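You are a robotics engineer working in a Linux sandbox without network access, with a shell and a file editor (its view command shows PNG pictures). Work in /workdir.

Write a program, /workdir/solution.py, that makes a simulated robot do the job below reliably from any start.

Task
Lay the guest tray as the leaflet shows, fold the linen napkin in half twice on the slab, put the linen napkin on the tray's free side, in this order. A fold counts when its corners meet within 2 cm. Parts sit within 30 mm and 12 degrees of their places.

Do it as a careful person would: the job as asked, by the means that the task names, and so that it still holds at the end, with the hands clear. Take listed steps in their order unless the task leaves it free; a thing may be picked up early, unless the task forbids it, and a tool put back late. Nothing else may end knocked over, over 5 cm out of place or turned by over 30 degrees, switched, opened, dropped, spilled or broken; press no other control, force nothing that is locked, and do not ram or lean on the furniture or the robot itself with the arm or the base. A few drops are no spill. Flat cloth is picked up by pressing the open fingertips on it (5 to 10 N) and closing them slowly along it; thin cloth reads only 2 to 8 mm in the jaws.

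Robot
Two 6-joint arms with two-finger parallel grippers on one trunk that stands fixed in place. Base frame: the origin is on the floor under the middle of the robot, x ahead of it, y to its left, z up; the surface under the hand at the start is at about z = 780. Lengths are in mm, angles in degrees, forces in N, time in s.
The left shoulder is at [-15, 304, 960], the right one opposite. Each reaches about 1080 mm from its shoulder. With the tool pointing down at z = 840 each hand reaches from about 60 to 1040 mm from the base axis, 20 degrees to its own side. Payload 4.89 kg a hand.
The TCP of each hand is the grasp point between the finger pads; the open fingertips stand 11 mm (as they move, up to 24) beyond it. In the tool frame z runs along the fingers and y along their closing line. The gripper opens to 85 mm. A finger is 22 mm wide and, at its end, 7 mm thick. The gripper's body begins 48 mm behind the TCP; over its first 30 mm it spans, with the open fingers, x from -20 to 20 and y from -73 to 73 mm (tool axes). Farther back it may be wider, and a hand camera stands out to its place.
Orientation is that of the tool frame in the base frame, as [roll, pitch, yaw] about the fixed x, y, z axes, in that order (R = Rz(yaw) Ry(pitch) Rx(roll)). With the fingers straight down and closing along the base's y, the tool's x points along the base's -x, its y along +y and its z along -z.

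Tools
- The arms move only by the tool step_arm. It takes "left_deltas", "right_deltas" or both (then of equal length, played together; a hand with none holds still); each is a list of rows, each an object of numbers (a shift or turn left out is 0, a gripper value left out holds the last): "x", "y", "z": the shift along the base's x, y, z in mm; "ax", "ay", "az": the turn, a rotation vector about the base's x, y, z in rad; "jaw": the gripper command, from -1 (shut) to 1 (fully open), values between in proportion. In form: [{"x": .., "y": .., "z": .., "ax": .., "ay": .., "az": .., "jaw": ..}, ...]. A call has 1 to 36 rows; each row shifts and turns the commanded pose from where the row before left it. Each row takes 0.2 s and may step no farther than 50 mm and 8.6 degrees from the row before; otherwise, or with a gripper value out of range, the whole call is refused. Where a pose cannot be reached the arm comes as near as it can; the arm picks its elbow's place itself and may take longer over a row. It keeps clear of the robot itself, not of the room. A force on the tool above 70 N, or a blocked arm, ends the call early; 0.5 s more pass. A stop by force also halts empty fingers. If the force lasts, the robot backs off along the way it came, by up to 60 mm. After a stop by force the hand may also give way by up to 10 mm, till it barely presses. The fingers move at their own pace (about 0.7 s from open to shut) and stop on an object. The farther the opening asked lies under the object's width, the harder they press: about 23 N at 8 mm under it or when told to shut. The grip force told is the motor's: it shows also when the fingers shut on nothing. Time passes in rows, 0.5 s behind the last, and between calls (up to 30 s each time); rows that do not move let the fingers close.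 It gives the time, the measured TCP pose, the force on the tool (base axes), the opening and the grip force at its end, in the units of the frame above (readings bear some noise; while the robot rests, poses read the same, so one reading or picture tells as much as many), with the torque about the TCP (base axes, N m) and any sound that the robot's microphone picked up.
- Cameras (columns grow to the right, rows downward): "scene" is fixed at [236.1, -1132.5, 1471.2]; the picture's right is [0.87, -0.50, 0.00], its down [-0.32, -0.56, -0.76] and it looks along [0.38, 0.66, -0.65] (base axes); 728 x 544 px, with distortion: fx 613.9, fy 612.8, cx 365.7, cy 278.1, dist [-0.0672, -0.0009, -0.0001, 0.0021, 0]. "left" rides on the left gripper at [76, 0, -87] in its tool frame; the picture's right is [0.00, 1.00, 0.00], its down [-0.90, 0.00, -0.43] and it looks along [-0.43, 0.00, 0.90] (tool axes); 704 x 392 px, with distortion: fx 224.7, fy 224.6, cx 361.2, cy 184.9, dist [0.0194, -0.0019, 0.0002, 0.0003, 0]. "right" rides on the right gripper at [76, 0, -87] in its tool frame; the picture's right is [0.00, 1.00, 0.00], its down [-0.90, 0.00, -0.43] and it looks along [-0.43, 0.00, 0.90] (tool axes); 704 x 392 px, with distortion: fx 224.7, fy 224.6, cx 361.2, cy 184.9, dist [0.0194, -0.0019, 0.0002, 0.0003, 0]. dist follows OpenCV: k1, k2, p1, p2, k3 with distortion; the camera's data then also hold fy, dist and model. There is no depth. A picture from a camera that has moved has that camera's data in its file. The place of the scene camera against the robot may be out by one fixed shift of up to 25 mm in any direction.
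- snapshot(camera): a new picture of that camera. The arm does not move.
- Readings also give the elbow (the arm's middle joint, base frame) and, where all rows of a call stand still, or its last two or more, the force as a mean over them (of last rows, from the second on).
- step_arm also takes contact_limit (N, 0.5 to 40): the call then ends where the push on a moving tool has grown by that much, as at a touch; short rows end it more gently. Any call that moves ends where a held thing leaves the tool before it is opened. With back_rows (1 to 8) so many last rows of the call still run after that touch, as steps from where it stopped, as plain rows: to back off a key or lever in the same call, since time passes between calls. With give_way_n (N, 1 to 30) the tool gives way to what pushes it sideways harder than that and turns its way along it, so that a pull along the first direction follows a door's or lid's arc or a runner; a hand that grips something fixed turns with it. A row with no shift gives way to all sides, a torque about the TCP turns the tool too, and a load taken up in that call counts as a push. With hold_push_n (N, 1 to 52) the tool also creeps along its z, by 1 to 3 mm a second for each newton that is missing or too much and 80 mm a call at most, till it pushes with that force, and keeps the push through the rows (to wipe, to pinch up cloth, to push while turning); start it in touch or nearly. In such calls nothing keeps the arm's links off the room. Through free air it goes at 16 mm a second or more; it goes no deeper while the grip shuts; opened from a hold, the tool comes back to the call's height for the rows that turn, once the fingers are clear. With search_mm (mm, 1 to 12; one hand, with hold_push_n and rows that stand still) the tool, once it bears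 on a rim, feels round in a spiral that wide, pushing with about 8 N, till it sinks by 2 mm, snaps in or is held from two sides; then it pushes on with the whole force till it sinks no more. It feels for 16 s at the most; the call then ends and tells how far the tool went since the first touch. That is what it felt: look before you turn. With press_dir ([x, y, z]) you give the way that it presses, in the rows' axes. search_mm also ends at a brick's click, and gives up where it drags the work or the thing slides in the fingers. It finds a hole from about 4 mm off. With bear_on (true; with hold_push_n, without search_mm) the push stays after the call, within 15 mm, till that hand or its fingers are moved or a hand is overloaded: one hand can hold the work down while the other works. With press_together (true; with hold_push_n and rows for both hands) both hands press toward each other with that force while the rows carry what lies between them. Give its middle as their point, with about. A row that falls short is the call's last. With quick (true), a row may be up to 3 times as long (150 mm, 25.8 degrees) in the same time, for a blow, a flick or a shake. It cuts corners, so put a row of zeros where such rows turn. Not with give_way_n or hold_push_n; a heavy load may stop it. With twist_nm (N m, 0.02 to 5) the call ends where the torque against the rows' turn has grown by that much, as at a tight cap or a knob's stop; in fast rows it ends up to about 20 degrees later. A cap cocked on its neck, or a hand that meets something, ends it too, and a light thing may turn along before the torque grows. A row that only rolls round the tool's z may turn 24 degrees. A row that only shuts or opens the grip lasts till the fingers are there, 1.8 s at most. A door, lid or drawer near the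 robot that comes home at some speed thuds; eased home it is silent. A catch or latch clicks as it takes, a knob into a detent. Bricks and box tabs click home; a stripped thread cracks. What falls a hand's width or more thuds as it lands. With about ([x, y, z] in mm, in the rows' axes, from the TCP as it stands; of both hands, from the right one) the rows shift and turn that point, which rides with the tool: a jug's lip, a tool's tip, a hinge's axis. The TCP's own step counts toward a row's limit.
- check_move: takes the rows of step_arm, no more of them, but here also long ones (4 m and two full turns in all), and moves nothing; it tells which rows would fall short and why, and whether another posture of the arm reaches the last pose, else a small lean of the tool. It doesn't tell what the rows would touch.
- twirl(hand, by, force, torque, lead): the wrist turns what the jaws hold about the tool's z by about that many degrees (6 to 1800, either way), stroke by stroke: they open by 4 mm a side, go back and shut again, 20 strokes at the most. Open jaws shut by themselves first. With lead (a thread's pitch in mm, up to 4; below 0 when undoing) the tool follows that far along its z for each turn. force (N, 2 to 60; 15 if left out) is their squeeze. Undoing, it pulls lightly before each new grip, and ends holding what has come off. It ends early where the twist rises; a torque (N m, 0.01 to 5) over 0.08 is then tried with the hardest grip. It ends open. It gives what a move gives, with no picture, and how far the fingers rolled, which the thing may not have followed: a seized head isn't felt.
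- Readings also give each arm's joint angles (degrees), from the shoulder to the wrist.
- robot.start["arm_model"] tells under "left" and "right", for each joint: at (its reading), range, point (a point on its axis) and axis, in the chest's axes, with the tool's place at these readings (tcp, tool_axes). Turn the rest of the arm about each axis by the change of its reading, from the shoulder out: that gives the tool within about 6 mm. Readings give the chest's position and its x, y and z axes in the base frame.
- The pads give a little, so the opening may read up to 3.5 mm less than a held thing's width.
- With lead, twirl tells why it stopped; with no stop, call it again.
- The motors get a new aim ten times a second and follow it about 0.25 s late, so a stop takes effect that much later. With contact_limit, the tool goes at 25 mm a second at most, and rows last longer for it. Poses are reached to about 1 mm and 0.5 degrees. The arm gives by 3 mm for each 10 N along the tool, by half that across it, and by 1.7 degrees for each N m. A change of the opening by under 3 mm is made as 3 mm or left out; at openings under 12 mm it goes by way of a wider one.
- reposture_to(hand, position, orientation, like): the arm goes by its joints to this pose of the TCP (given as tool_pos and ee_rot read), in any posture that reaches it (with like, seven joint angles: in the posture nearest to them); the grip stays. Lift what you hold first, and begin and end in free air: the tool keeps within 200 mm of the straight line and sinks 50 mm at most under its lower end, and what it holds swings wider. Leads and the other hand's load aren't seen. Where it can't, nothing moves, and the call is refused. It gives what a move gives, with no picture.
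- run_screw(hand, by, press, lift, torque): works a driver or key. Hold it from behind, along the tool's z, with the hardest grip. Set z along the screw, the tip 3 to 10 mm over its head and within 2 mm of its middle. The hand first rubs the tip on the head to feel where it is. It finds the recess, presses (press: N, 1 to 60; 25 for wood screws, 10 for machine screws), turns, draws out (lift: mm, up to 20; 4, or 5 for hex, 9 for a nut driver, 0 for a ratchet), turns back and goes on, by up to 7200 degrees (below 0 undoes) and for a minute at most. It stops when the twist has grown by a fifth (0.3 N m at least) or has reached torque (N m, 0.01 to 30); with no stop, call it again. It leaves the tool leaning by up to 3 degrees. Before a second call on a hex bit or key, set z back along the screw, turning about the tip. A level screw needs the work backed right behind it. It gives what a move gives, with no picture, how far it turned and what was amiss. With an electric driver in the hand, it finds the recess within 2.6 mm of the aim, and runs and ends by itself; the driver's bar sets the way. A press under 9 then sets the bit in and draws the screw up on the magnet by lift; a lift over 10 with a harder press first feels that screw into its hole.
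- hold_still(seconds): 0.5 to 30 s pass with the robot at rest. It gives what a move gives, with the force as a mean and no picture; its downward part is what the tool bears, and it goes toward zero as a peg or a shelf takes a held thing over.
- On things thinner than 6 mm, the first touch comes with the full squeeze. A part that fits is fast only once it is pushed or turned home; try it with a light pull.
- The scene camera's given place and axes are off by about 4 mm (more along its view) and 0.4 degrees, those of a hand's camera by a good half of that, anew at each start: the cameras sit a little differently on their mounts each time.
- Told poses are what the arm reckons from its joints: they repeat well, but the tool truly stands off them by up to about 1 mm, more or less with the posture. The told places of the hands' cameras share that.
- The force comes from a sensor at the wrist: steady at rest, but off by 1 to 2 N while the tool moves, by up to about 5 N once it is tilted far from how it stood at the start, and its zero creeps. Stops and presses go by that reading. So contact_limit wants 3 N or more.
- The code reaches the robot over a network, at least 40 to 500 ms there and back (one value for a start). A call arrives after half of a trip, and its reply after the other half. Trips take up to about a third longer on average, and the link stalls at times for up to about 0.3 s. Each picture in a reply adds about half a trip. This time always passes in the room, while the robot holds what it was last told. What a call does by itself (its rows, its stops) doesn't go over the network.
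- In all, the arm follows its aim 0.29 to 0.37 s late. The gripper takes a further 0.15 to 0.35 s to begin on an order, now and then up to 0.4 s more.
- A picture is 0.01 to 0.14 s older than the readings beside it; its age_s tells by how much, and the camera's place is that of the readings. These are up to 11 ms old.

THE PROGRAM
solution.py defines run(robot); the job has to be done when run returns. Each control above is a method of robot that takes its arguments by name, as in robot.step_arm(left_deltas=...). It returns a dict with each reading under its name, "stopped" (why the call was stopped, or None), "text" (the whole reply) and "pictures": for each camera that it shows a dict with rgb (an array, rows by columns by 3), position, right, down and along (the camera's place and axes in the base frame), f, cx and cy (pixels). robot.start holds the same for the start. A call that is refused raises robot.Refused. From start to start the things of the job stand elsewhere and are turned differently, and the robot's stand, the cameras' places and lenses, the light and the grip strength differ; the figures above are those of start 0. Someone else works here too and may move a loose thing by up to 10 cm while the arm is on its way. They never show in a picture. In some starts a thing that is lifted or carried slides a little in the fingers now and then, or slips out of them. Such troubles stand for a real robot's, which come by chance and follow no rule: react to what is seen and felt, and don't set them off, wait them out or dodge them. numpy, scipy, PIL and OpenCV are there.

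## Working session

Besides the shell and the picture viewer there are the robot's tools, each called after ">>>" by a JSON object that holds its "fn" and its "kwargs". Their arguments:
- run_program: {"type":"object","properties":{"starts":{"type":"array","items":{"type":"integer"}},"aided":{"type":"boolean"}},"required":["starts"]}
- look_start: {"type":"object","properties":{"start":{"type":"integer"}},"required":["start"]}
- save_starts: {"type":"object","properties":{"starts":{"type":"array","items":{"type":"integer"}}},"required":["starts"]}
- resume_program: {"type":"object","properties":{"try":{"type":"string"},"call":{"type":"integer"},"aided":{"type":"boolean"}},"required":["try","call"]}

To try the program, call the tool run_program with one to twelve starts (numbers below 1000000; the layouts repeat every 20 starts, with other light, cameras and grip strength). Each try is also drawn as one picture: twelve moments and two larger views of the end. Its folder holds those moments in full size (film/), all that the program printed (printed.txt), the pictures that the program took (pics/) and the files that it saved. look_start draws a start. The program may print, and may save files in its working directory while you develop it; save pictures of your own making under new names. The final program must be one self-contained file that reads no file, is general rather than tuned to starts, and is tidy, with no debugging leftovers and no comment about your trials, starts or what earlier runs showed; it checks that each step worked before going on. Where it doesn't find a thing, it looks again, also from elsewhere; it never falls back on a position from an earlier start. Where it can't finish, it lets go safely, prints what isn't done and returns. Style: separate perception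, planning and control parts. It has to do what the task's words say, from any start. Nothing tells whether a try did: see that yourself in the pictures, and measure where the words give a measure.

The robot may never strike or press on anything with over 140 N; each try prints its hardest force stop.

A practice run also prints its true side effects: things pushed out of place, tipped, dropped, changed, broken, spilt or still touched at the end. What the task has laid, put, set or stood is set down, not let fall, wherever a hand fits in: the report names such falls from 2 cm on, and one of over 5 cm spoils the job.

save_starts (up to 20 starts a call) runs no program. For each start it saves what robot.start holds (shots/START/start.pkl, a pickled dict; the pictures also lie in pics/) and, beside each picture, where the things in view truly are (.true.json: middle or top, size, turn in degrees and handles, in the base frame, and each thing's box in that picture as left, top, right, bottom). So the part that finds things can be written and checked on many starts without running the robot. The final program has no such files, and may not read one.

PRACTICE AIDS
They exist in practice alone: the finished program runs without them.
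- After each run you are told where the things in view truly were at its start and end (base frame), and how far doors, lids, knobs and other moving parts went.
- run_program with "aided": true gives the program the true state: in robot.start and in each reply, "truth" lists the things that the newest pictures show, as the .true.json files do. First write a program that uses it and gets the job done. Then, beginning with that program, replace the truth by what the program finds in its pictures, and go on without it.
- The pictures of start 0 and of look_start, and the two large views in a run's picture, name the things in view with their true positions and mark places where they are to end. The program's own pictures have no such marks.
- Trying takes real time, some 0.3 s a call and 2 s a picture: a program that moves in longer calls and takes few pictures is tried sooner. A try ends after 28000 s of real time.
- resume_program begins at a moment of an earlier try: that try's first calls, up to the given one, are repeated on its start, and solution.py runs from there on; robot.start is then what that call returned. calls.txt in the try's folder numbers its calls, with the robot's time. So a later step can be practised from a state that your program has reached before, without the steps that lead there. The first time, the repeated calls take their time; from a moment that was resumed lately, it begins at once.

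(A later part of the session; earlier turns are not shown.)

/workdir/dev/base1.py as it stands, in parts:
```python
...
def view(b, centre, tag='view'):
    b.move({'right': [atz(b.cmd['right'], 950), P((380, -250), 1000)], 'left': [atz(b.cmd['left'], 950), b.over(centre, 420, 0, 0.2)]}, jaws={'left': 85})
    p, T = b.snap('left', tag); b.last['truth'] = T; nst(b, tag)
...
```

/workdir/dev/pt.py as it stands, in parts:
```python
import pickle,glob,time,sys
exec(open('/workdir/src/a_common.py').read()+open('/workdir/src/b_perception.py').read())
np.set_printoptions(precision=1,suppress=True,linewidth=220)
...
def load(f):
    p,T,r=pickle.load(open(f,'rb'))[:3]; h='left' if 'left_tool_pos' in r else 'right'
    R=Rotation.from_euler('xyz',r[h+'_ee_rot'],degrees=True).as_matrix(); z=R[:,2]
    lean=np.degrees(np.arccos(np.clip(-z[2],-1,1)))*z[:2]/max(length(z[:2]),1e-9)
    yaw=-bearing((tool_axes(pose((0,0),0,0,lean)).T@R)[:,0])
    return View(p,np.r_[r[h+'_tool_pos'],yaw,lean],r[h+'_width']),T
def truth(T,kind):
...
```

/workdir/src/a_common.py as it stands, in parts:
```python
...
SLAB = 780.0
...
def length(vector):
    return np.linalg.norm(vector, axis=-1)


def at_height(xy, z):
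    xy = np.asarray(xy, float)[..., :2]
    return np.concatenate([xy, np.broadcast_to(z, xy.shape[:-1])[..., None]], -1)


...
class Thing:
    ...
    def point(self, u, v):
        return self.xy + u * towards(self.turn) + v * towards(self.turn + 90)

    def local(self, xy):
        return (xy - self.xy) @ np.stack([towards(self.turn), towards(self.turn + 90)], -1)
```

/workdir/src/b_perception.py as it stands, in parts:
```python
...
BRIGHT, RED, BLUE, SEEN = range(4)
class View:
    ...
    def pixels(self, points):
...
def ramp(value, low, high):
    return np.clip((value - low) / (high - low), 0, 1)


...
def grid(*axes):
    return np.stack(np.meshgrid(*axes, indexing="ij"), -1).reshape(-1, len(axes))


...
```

View /workdir/tmp/a.png

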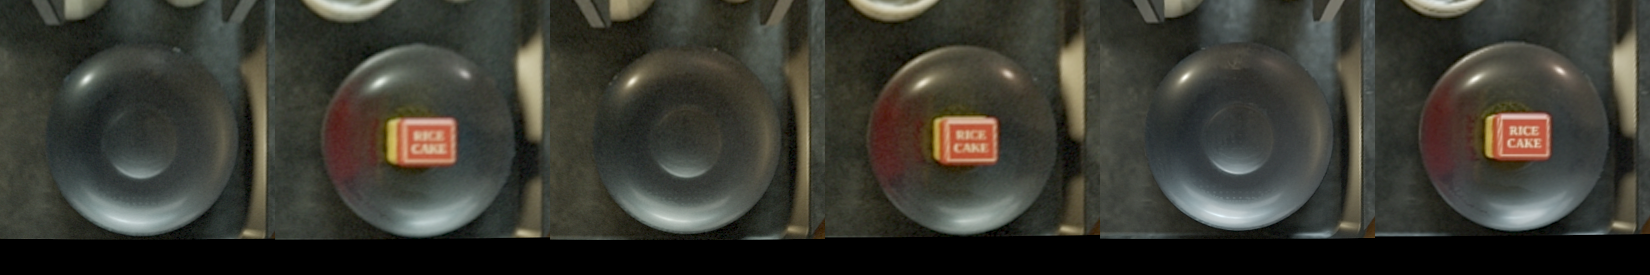

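```bash
cd /workdir; cat > src/c_cloth_view.py <<'E'
def top_view(view, middle, half, z, cell=2.0):
    """The view's channels on a level square (rows along x, columns along y), and its points."""
    ticks = np.arange(-half, half + 1, cell)
    xy = middle + grid(ticks, ticks).reshape(len(ticks), len(ticks), 2)
    return view.colours(at_height(xy, z)), xy


def slab_edge(view, middle, half=170):
    """The x of the slab's near edge beside a point on the slab, or of the last slab in view."""
    colours, xy = top_view(view, middle - [half - 60, 0], half + 60, SLAB, 4.0)
    inside = abs(xy[0, :, 1] - middle[1]) < half
    wood = ((colours[..., RED] > 0.15) & (colours[..., SEEN] > 0.99))[:, inside]
    wood = cv2.erode(wood.astype(np.uint8), np.ones((5, 3)))
    return np.percentile(xy[wood.argmax(0), 0, 0], 95) - 8


@dataclass
class Silhouette:
    """The napkin from above: its anticlockwise border, its area and its centre."""
    border: np.ndarray
    area: float
    centre: np.ndarray
    whole: bool

    def vertices(self, tolerance=7.0):
        """Indices into the border of the corners of a polygon that follows it."""
        polygon = cv2.approxPolyDP(self.border.astype(np.float32), tolerance, True)[:, 0]
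        return sorted(int(length(self.border - corner).argmin()) for corner in polygon)

    def covers(self, xy):
        """How far inside the border a point lies."""
        return cv2.pointPolygonTest(self.border.astype(np.float32), tuple(map(float, xy)), True)


def napkin_silhouette(view, middle, half, foot=SLAB, avoid=None):
    """The largest pale green patch round the middle, outside of what `avoid` marks."""
    colours, xy = top_view(view, middle, half, foot + 2, 1.5)
    seen = colours[..., SEEN] > 0.99
    allowed = seen if avoid is None else seen & ~avoid(xy)
    red = cv2.GaussianBlur(colours[..., RED], (0, 0), 1.2)
    core = allowed & (red < -0.04) & (colours[..., BRIGHT] > 4.4) & (colours[..., BLUE] < -0.1)
    count, labels, stats, _ = cv2.connectedComponentsWithStats(cv2.erode(core.astype(np.uint8), np.ones((5, 5))))
    if count < 2 or stats[1:, cv2.CC_STAT_AREA].max() < 600:
        return None
    core = labels == 1 + stats[1:, cv2.CC_STAT_AREA].argmax()
    level = np.median(colours[core, BRIGHT])
    ground = np.median(colours[allowed & (cv2.dilate(core.astype(np.uint8), np.ones((61, 61))) > 0) & ~core, BRIGHT])
    lit = ramp(colours[..., BRIGHT], min(ground, level - 0.8), level)
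    cloth = allowed & (red < -0.13 + 0.27 * lit) & (lit > (0.0 if foot == SLAB else 0.55)) & (colours[..., BLUE] < -0.06)
    cloth = cv2.morphologyEx(cloth.astype(np.uint8), cv2.MORPH_OPEN, cv2.getStructuringElement(cv2.MORPH_CROSS, (3, 3)))
    cloth = cv2.morphologyEx(cloth, cv2.MORPH_CLOSE, np.ones((5, 5)))
    _, labels = cv2.connectedComponents(cloth)
    patch = (labels == np.bincount(labels[core]).argmax()).astype(np.uint8)
    contour = max(cv2.findContours(patch, cv2.RETR_EXTERNAL, cv2.CHAIN_APPROX_NONE)[0], key=len)[:, 0]
    border = xy[contour[:, 1], contour[:, 0]]
    if cv2.contourArea(border.astype(np.float32), oriented=True) < 0:
        border = border[::-1]
    moments = cv2.moments(border.astype(np.float32))
    visible = cv2.erode(seen.astype(np.uint8), np.ones((7, 7)), borderValue=0)
    return Silhouette(border, moments["m00"], np.array([moments["m10"], moments["m01"]]) / moments["m00"],
                      bool(visible[contour[:, 1], contour[:, 0]].all()))


E
sed -i "s#open('/workdir/src/b_perception.py').read())#open('/workdir/src/b_perception.py').read()+open('/workdir/src/c_cloth_view.py').read())#" dev/pt.py
cat >> dev/pt.py <<'E'
def draw(v,c,H,sc,sil=None,T=None,text='',marks=()):
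    g=np.arange(-H,H,sc); X=at_height(c+np.stack(np.meshgrid(-g,-g,indexing='ij'),-1),782.)
    im=np.ascontiguousarray(cv2.remap(v.picture['rgb'],v.pixels(X),None,cv2.INTER_CUBIC)[:,:,::-1])
    px=lambda p:(int((c[1]+H-p[1])/sc),int((c[0]+H-p[0])/sc))
    if sil is not None:
        for p in sil.border[::3]: cv2.circle(im,px(p),0,(255,80,0))
        for i in sil.vertices(): cv2.circle(im,px(sil.border[i]),2,(0,255,255))
    for t in T or []:
        for i,k in enumerate(t.get('own_corners',[]) if t['name']=='linen napkin' else []):
            cv2.circle(im,px(k),3,(0,0,255),1); cv2.putText(im,f'{i}:{int(k[2]-780)}',px(k),0,0.35,(255,0,255))
    for m in marks: cv2.drawMarker(im,px(m),(255,255,255),cv2.MARKER_CROSS,8)
    cv2.putText(im,text,(3,12),0,0.4,(0,255,255)); return im
def sheet(ims,cols,f='/workdir/tmp/a.png'):
    while len(ims)%cols: ims.append(ims[0]*0)
    cv2.imwrite(f,np.vstack([np.hstack(ims[i:i+cols]) for i in range(0,len(ims),cols)]))
E
cat > tmp/t2.py <<'E'
exec(open('dev/pt.py').read())
ims=[]
for f in sorted(glob.glob('runs/040*/p011*'))+sorted(glob.glob('runs/009*/p*.pkl'))[-1:]+sorted(glob.glob('runs/01[015]*/p*.pkl'))[:8]+glob.glob('runs/039*/p*.pkl')+sorted(glob.glob('runs/031*/p*.pkl'))[-1:]:
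    v,T=load(f); n=[t for t in T if t['name']=='linen napkin']
    if not n: continue
    c=np.array(n[0]['centre'][:2]); tr=truth(T,'tray')
    av=(lambda xy:(abs(tr[0].local(xy))<[225,160]).all(-1)) if tr and '031' not in f else None
    s=napkin_silhouette(v,c,230,783 if '031' in f else SLAB,av)
    ims.append(draw(v,c,195,1.5,s,T,f[5:16]+(f' {s.area/265**2:.2f} {s.whole}' if s else '')))
sheet(ims,6)
for f in sorted(glob.glob('runs/040*/p012*')):
    v,T=load(f); tr=truth(T,'tray')[0]; sl=[t for t in T if t['name']=='slab']
    print(round(slab_edge(v,tr.point(-420,0))), tr.xy, end='; ')
E
python3 tmp/t2.py
```

```text
Traceback (most recent call last):
  File "/workdir/tmp/t2.py", line 4, in <module>
    v,T=load(f); n=[t for t in T if t['name']=='linen napkin']
        ~~~~^^^
  File "<string>", line 7, in load
KeyError: 'right_ee_rot'
```

View /workdir/tmp/a.png

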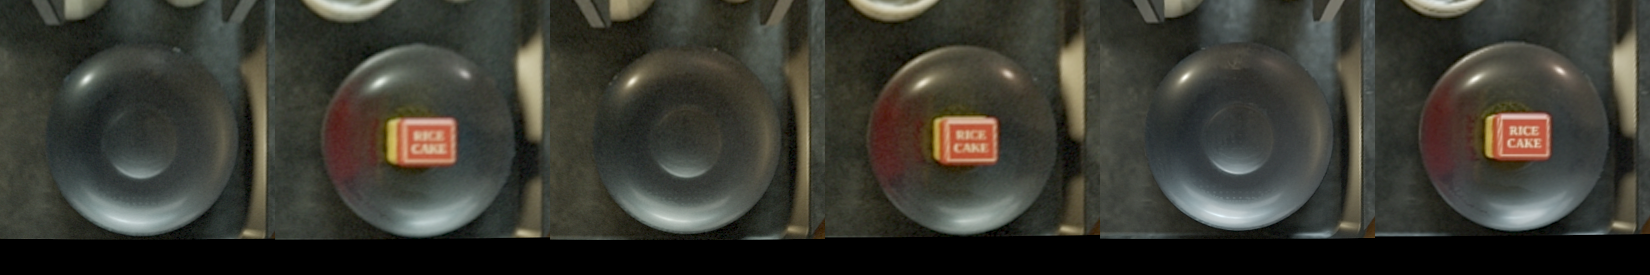

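```bash
cd /workdir && ls && ls src dev tmp && cat src/a_common.py
```

```text
dev
pics
runs
shots
solution.py
src
start0
tmp
dev:
arms.py
base0.py
base1.py
c1.py
c2.py
d1.py
e1.py
e2.py
e3.py
fold.py
geo.py
mont.py
mont2.py
ortho.py
pt.py

src:
a_common.py
b_perception.py
c_cloth_view.py

tmp:
a.png
b.png
f.sh
m0.png
m1.png
m2.png
m3.png
m4.png
t.py
t2.py
v
v.py
"""Lay the guest tray, fold the linen napkin twice on the slab and put it on the tray.

Lengths are in mm, angles in degrees, places in the robot's base frame. A hand pose is
[x, y, z, yaw, lean_x, lean_y]: the tool points down, is turned by yaw, and its fingers then
lean toward (lean_x, lean_y) by the length of that vector.
"""
from dataclasses import dataclass, replace
from itertools import product

import cv2
import numpy as np
from scipy.spatial.transform import Rotation

SLAB = 780.0
UP = np.array([0.0, 0.0, 1.0])
HANDS = ("left", "right")


class Failure(Exception):
    """A step of the job cannot be done."""


# ---------------------------------------------------------------- geometry

def wrap(angle, period=360):
    return (angle + period / 2) % period - period / 2


def towards(angle):
    return np.stack([np.cos(np.radians(angle)), np.sin(np.radians(angle))], -1)


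def bearing(vector):
    return np.degrees(np.arctan2(vector[1], vector[0]))


def length(vector):
    return np.linalg.norm(vector, axis=-1)


def at_height(xy, z):
    xy = np.asarray(xy, float)[..., :2]
    return np.concatenate([xy, np.broadcast_to(z, xy.shape[:-1])[..., None]], -1)


def pose(xy, z, yaw=0.0, lean=(0.0, 0.0)):
    return np.array([xy[0], xy[1], z, yaw, lean[0], lean[1]], float)


def tool_axes(p):
    """The tool's x, y and z axes as columns."""
    c, s = towards(p[3])
    upright = np.array([[-c, -s, 0.0], [-s, c, 0.0], [0.0, 0.0, -1.0]])
    return cv2.Rodrigues(np.radians([p[5], -p[4], 0.0]))[0] @ upright


def shifted(p, shift):
    return p + np.r_[shift, 0.0, 0.0, 0.0]


def raised(p, rise):
    return shifted(p, rise * UP)


def at_level(p, z):
    return raised(p, z - p[2])


def drawn_back(p, distance):
    return shifted(p, -distance * tool_axes(p)[:, 2])


def finger_reach(opening):
    """How far the fingertips stand beyond the TCP."""
    return np.sqrt(57.5 ** 2 - (opening / 2 - 5.5) ** 2) - 33


def tip_pose(xy, z, yaw, lean=(0.0, 0.0), opening=0.0):
    """The pose that has the fingertips at the given point."""
    return drawn_back(pose(xy, z, yaw, lean), finger_reach(opening))


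@dataclass
class Thing:
    """An object as seen. Its turn points along its handle, its spout or its long side."""
    kind: str
    xy: np.ndarray
    turn: float = 0.0
    foot: float = SLAB
    score: float = 1.0

    def point(self, u, v):
        return self.xy + u * towards(self.turn) + v * towards(self.turn + 90)

    def local(self, xy):
        return (xy - self.xy) @ np.stack([towards(self.turn), towards(self.turn + 90)], -1)
```

```bash
cd /workdir && cat src/b_perception.py && cat src/c_cloth_view.py
```

```text
# ---------------------------------------------------------------- perception

BRIGHT, RED, BLUE, SEEN = range(4)


class View:
    """A hand camera's picture as log brightness, redness and blueness, without the gripper."""

    def __init__(self, picture, hand_pose, opening):
        self.picture = picture
        self.position = np.array(picture["position"], np.float32)
        self.axes = np.array([picture["right"], picture["down"], picture["along"]], np.float32).T
        r, g, b = cv2.split(np.log(cv2.GaussianBlur(picture["rgb"].astype(np.float32), (0, 0), 0.8) + 5))
        seen = np.ones_like(g)
        tip, half = finger_reach(opening), opening / 2
        finger = [(12, half - 1, tip + 2), (12, half + 10, tip + 2), (12, half - 1, tip - 40),
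                  (21, half + 32, tip - 42), (21, 74, -70), (21, half, -60)]
        parts = [[(sx * x, sy * y, z) for x, y, z in finger for sx in (-1, 1)] for sy in (-1, 1)]
        for part in parts + [list(product((-24, 24), (-40, 40), (-46, -70)))]:
            corners = self.pixels(hand_pose[:3] + np.array(part) @ tool_axes(hand_pose).T)
            cv2.fillConvexPoly(seen, cv2.convexHull(corners.astype(np.int32)), 0)
        self.channels = cv2.merge([g, r - g, b - g, cv2.erode(seen, np.ones((7, 7)))])

    def pixels(self, points):
        p = self.picture
        x, y, depth = np.moveaxis((points.astype(np.float32) - self.position) @ self.axes, -1, 0)
        x, y = (np.where(depth > 1, np.clip(a / np.maximum(depth, 1), -2.5, 2.5), 2.5) for a in (x, y))
        k1, k2, p1, p2, k3 = map(float, p["dist"])
        r2 = x * x + y * y
        scale = 1 + r2 * (k1 + r2 * (k2 + r2 * k3))
        column = p["f"] * (x * scale + 2 * p1 * x * y + p2 * (r2 + 2 * x * x)) + p["cx"]
        row = p["fy"] * (y * scale + p1 * (r2 + 2 * y * y) + 2 * p2 * x * y) + p["cy"]
        return np.stack([column, row], -1).astype(np.float32)

    def colours(self, points):
        """The channels where a (rows, columns, 3) array of points shows."""
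        return cv2.remap(self.channels, self.pixels(points), None, cv2.INTER_LINEAR)


def ramp(value, low, high):
    return np.clip((value - low) / (high - low), 0, 1)


def is_white(c):
    return ramp(c[..., BRIGHT], 3.8, 4.4) * ramp(c[..., RED], 0.3, 0.15) * ramp(c[..., RED], -0.14, -0.06)


def is_grey(c):
    return ramp(c[..., RED], 0.4, 0.15)


def is_red(c):
    return ramp(c[..., RED], 0.3, 0.55) * ramp(c[..., BRIGHT] + c[..., RED], 4.2, 4.7)


def is_yellow(c):
    return ramp(c[..., BLUE], -0.45, -0.75) * ramp(c[..., RED], 0.45, 0.3) * ramp(c[..., BRIGHT], 4.0, 4.5)


@dataclass
class Outline:
    """Edge points of an object in its own frame, and how its edge looks."""
    points: np.ndarray
    normals: np.ndarray
    contrast: tuple
    likeness: object
    turns: tuple = (0,)
    side: float = 0.0
    blur: float = 5.0


def closed_edge(corners, count):
    """Evenly spaced points and outward normals of an anticlockwise polygon in space."""
    corners = np.array(list(corners) + [corners[0]], float)
    along = np.r_[0, np.cumsum(length(np.diff(corners, axis=0)))]
    marks = (np.arange(count) + 0.5) * along[-1] / count
    points = np.stack([np.interp(marks, along, corners[:, i]) for i in range(3)], -1)
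    run = np.diff(corners, axis=0)[np.searchsorted(along, marks) - 1]
    normals = np.cross(run, np.cross(corners[:-1], corners[1:]).sum(0))
    return points, normals / length(normals)[:, None]


def round_edge(radius, z, count=40):
    return closed_edge(at_height(np.asarray(radius)[..., None] * towards(np.arange(72) * 5.0), z), count)


def mirrored_edge(quarter, z, count):
    half = list(quarter) + [(-u, v) for u, v in quarter[::-1]]
    return closed_edge(at_height(half + [(-u, -v) for u, v in half], z), count)


def jug_edges():
    """The outside of the creamer's rim, and its inside along the spout."""
    spout = 8.0 * np.clip(1 - abs(wrap(np.arange(72) * 5.0)) / 45, 0, 1) ** 1.5
    outer, out = round_edge(23.5 + spout, 65, 32)
    inner, into = round_edge(18.5 + 0.9 * spout, 65, 40)
    front = inner[:, 0] > 0
    return np.vstack([outer, inner[front]]), np.vstack([out, -into[front]])


CAKE_EDGE = mirrored_edge([(20, 15), (18, 17)], 21, 36)
OUTLINES = {
    "tray": Outline(*mirrored_edge([(216, 95), (186, 135), (170, 151.5)], 22, 80), (-0.8, -4, 0), is_grey,
                    turns=range(-114, -65, 6), blur=18),
    "leaflet": Outline(*closed_edge([(-210, 0, 0), (210, 0, 0), (210, 141, 265), (-210, 141, 265)], 60),
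                       (1.5, -2, 0), is_white, turns=range(-114, -65, 6), blur=18),
    "cup": Outline(*round_edge(45.0, 63), (1.5, -1, 0), is_white, blur=6),
    "creamer": Outline(*jug_edges(), (1.5, 0, 0), is_white, turns=range(0, 360, 24), blur=3),
    "saucer": Outline(*round_edge(75.0, 20), (0, -5, 0), is_grey, blur=8),
    "tea cake": Outline(*CAKE_EDGE, (0.8, 0, -1.6), is_yellow, turns=range(-180, 0, 15), side=17),
    "rice cake": Outline(*CAKE_EDGE, (1.2, 1.8, 0), is_red, turns=range(-180, 0, 15), side=17),
}


def placed(outline, places, foot):
    """The outline's points and normals at each place (x, y, turn)."""
    c, s = towards(places[:, 2]).T
    spin = np.stack([c, s, 0 * c, -s, c, 0 * c, 0 * c, 0 * c, 1 + 0 * c], -1).reshape(-1, 3, 3)
    return outline.points @ spin + at_height(places, foot)[:, None], outline.normals @ spin


def edge_steps(views, outline, points, normals, offset):
    """The contrast across each edge point in the steepest view that shows it, and if one does."""
    steps, steepest = np.zeros((2, *points.shape[:2]))
    for view in views:
        sight = view.position - points
        reach = np.maximum(offset, 1.5 * length(sight) / view.picture["f"])[..., None] * normals
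        edge = points - outline.side * ((sight * normals).sum(-1) > 0)[..., None] * UP
        inner, outer = view.colours(edge - reach), view.colours(edge + reach)
        step = (inner - outer)[..., :3] @ np.float32(outline.contrast)
        likeness = np.maximum(outline.likeness(inner), outline.likeness(view.colours(edge - 2 * reach)))
        steep = sight[..., 2] / length(sight) * (inner[..., SEEN] * outer[..., SEEN] > 0.99)
        steps = np.where(steep > steepest, np.minimum(step, step * likeness), steps)
        steepest = np.maximum(steepest, steep)
    return steps, steepest > 0


def outline_scores(views, outline, places, foot, offset):
    """How well the views show the outline at each place, from -1 to 1."""
    steps, seen = edge_steps(views, outline, *placed(outline, places, foot), offset)
    return np.tanh(steps).sum(1) / np.maximum(seen.sum(1), 0.75 * len(outline.points))


def grid(*axes):
    return np.stack(np.meshgrid(*axes, indexing="ij"), -1).reshape(-1, len(axes))


def refine(views, thing):
    """The thing moved to where its outline fits best nearby; its score is the share of edge found."""
    outline = OUTLINES[thing.kind]
    place, size = np.r_[thing.xy, thing.turn], length(outline.points[:, :2]).max()
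    turning, ticks = len(outline.turns) > 1, np.arange(-2, 3)
    for offset in outline.blur * np.array([1, 1, 0.7, 0.45]):
        turns = ticks * np.degrees(0.8 * offset / size) if turning else [0]
        places = place + grid(ticks * 0.5 * offset, ticks * 0.5 * offset, turns)
        place = places[outline_scores(views, outline, places, thing.foot, offset).argmax()]
    pixel = min(length(view.position - at_height(place, thing.foot)) / view.picture["f"] for view in views)
    shifts = np.linspace(-1, 1, 21)[:, None] * np.clip(0.8 * outline.blur, 3 * pixel, 5 * pixel)
    for _ in range(3):
        points, normals = placed(outline, place[None], thing.foot)
        steps, seen = edge_steps(views, outline, points + shifts[..., None] * normals, normals, 0.0)
        peaks = np.clip(steps - 0.6 * steps.max(0), 1e-9, None)
        misses, clear = (peaks * shifts).sum(0) / peaks.sum(0), ramp(steps.max(0), 0.1, 0.45)
        (u, v), (nx, ny) = (points[0, :, :2] - place[:2]).T, normals[0, :, :2].T
        effects = np.stack([nx, ny, turning * (u * ny - v * nx) / size, np.ones_like(nx)], -1)
        change = np.zeros(4)
        for _ in range(6):
            weights = clear / (1 + ((misses - effects @ change) / pixel) ** 2)
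            change = np.linalg.solve((effects.T * weights) @ effects + np.diag([0.05, 0.05, 0.02, 1.0]),
                                     (effects.T * weights) @ misses)
        place = place + [change[0], change[1], np.degrees(change[2] / size)]
    score = weights.sum() / max(seen.all(0).sum(), 0.75 * len(weights))
    return replace(thing, xy=place[:2], turn=place[2], score=score)


def find(views, kind, middle, extent, foot=SLAB):
    """Places within the extent round the middle where the views show such a thing, best first."""
    outline = OUTLINES[kind]
    size = length(outline.points[:, :2]).min()
    xy = middle + grid(*(np.arange(-e, e + 1, outline.blur) for e in np.broadcast_to(extent, 2)))
    if size < 100:
        probes = at_height(xy[:, None] + outline.points[::4, :2] * 0.85, foot + outline.points[::4, 2])
        parts = np.array_split(probes, len(xy) // 20000 + 1)
        xy = xy[np.any([np.concatenate([outline.likeness(view.colours(part)).mean(1) > 0.45 for part in parts])
                        for view in views], 0)]
    places = np.array([(*p, turn) for p in xy for turn in outline.turns])
    if not len(places):
        return []
    scores = np.concatenate([outline_scores(views, outline, part, foot, outline.blur)
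                             for part in np.array_split(places, len(places) // 8000 + 1)])
    found = []
    while len(found) < 4 and scores.max() > 0.2:
        best = places[scores.argmax()]
        found.append(refine(views, Thing(kind, best[:2], best[2], foot)))
        scores[length(places[:, :2] - best[:2]) < size + 15] = -1
    return sorted(found, key=lambda thing: -thing.score)


def handle_turn(view, cup):
    """The direction of a cup's handle, and how clearly it shows."""
    turns = np.arange(0, 360, 1.5)
    out, across = towards(turns)[:, None], at_height(towards(turns + 90), 0.0)[:, None]
    radii, heights = np.array([[56, 60, 63, 66, 68], [52, 51, 48, 45, 42]])
    spine = at_height(cup.xy + out * radii[:, None], cup.foot + heights)
    middle = view.colours(spine)
    sides = [view.colours(spine + sign * width * across)[..., BRIGHT] for sign in (-1, 1) for width in (8, 11)]
    scores = (is_white(middle) * middle[..., SEEN] * np.tanh(middle[..., BRIGHT] - sides).mean(0)).mean(1)
    near = wrap(turns - turns[scores.argmax()])
    weights = np.clip(scores - 0.7 * scores.max(), 1e-9, None) * (abs(near) < 15)
    return turns[scores.argmax()] + np.average(near, weights=weights), scores.max()


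def top_view(view, middle, half, z, cell=2.0):
    """The view's channels on a level square (rows along x, columns along y), and its points."""
    ticks = np.arange(-half, half + 1, cell)
    xy = middle + grid(ticks, ticks).reshape(len(ticks), len(ticks), 2)
    return view.colours(at_height(xy, z)), xy


def slab_edge(view, middle, half=170):
    """The x of the slab's near edge beside a point on the slab, or of the last slab in view."""
    colours, xy = top_view(view, middle - [half - 60, 0], half + 60, SLAB, 4.0)
    inside = abs(xy[0, :, 1] - middle[1]) < half
    wood = ((colours[..., RED] > 0.15) & (colours[..., SEEN] > 0.99))[:, inside]
    wood = cv2.erode(wood.astype(np.uint8), np.ones((5, 3)))
    return np.percentile(xy[wood.argmax(0), 0, 0], 95) - 8


@dataclass
class Silhouette:
    """The napkin from above: its anticlockwise border, its area and its centre."""
    border: np.ndarray
    area: float
    centre: np.ndarray
    whole: bool

    def vertices(self, tolerance=7.0):
        """Indices into the border of the corners of a polygon that follows it."""
        polygon = cv2.approxPolyDP(self.border.astype(np.float32), tolerance, True)[:, 0]
        return sorted(int(length(self.border - corner).argmin()) for corner in polygon)

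    def covers(self, xy):
        """How far inside the border a point lies."""
        return cv2.pointPolygonTest(self.border.astype(np.float32), tuple(map(float, xy)), True)


def napkin_silhouette(view, middle, half, foot=SLAB, avoid=None):
    """The largest pale green patch round the middle, outside of what `avoid` marks."""
    colours, xy = top_view(view, middle, half, foot + 2, 1.5)
    seen = colours[..., SEEN] > 0.99
    allowed = seen if avoid is None else seen & ~avoid(xy)
    red = cv2.GaussianBlur(colours[..., RED], (0, 0), 1.2)
    core = allowed & (red < -0.04) & (colours[..., BRIGHT] > 4.4) & (colours[..., BLUE] < -0.1)
    count, labels, stats, _ = cv2.connectedComponentsWithStats(cv2.erode(core.astype(np.uint8), np.ones((5, 5))))
    if count < 2 or stats[1:, cv2.CC_STAT_AREA].max() < 600:
        return None
    core = labels == 1 + stats[1:, cv2.CC_STAT_AREA].argmax()
    level = np.median(colours[core, BRIGHT])
    ground = np.median(colours[allowed & (cv2.dilate(core.astype(np.uint8), np.ones((61, 61))) > 0) & ~core, BRIGHT])
    lit = ramp(colours[..., BRIGHT], min(ground, level - 0.8), level)
    cloth = allowed & (red < -0.13 + 0.27 * lit) & (lit > (0.0 if foot == SLAB else 0.55)) & (colours[..., BLUE] < -0.06)
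    cloth = cv2.morphologyEx(cloth.astype(np.uint8), cv2.MORPH_OPEN, cv2.getStructuringElement(cv2.MORPH_CROSS, (3, 3)))
    cloth = cv2.morphologyEx(cloth, cv2.MORPH_CLOSE, np.ones((5, 5)))
    _, labels = cv2.connectedComponents(cloth)
    patch = (labels == np.bincount(labels[core]).argmax()).astype(np.uint8)
    contour = max(cv2.findContours(patch, cv2.RETR_EXTERNAL, cv2.CHAIN_APPROX_NONE)[0], key=len)[:, 0]
    border = xy[contour[:, 1], contour[:, 0]]
    if cv2.contourArea(border.astype(np.float32), oriented=True) < 0:
        border = border[::-1]
    moments = cv2.moments(border.astype(np.float32))
    visible = cv2.erode(seen.astype(np.uint8), np.ones((7, 7)), borderValue=0)
    return Silhouette(border, moments["m00"], np.array([moments["m10"], moments["m01"]]) / moments["m00"],
                      bool(visible[contour[:, 1], contour[:, 0]].all()))
```

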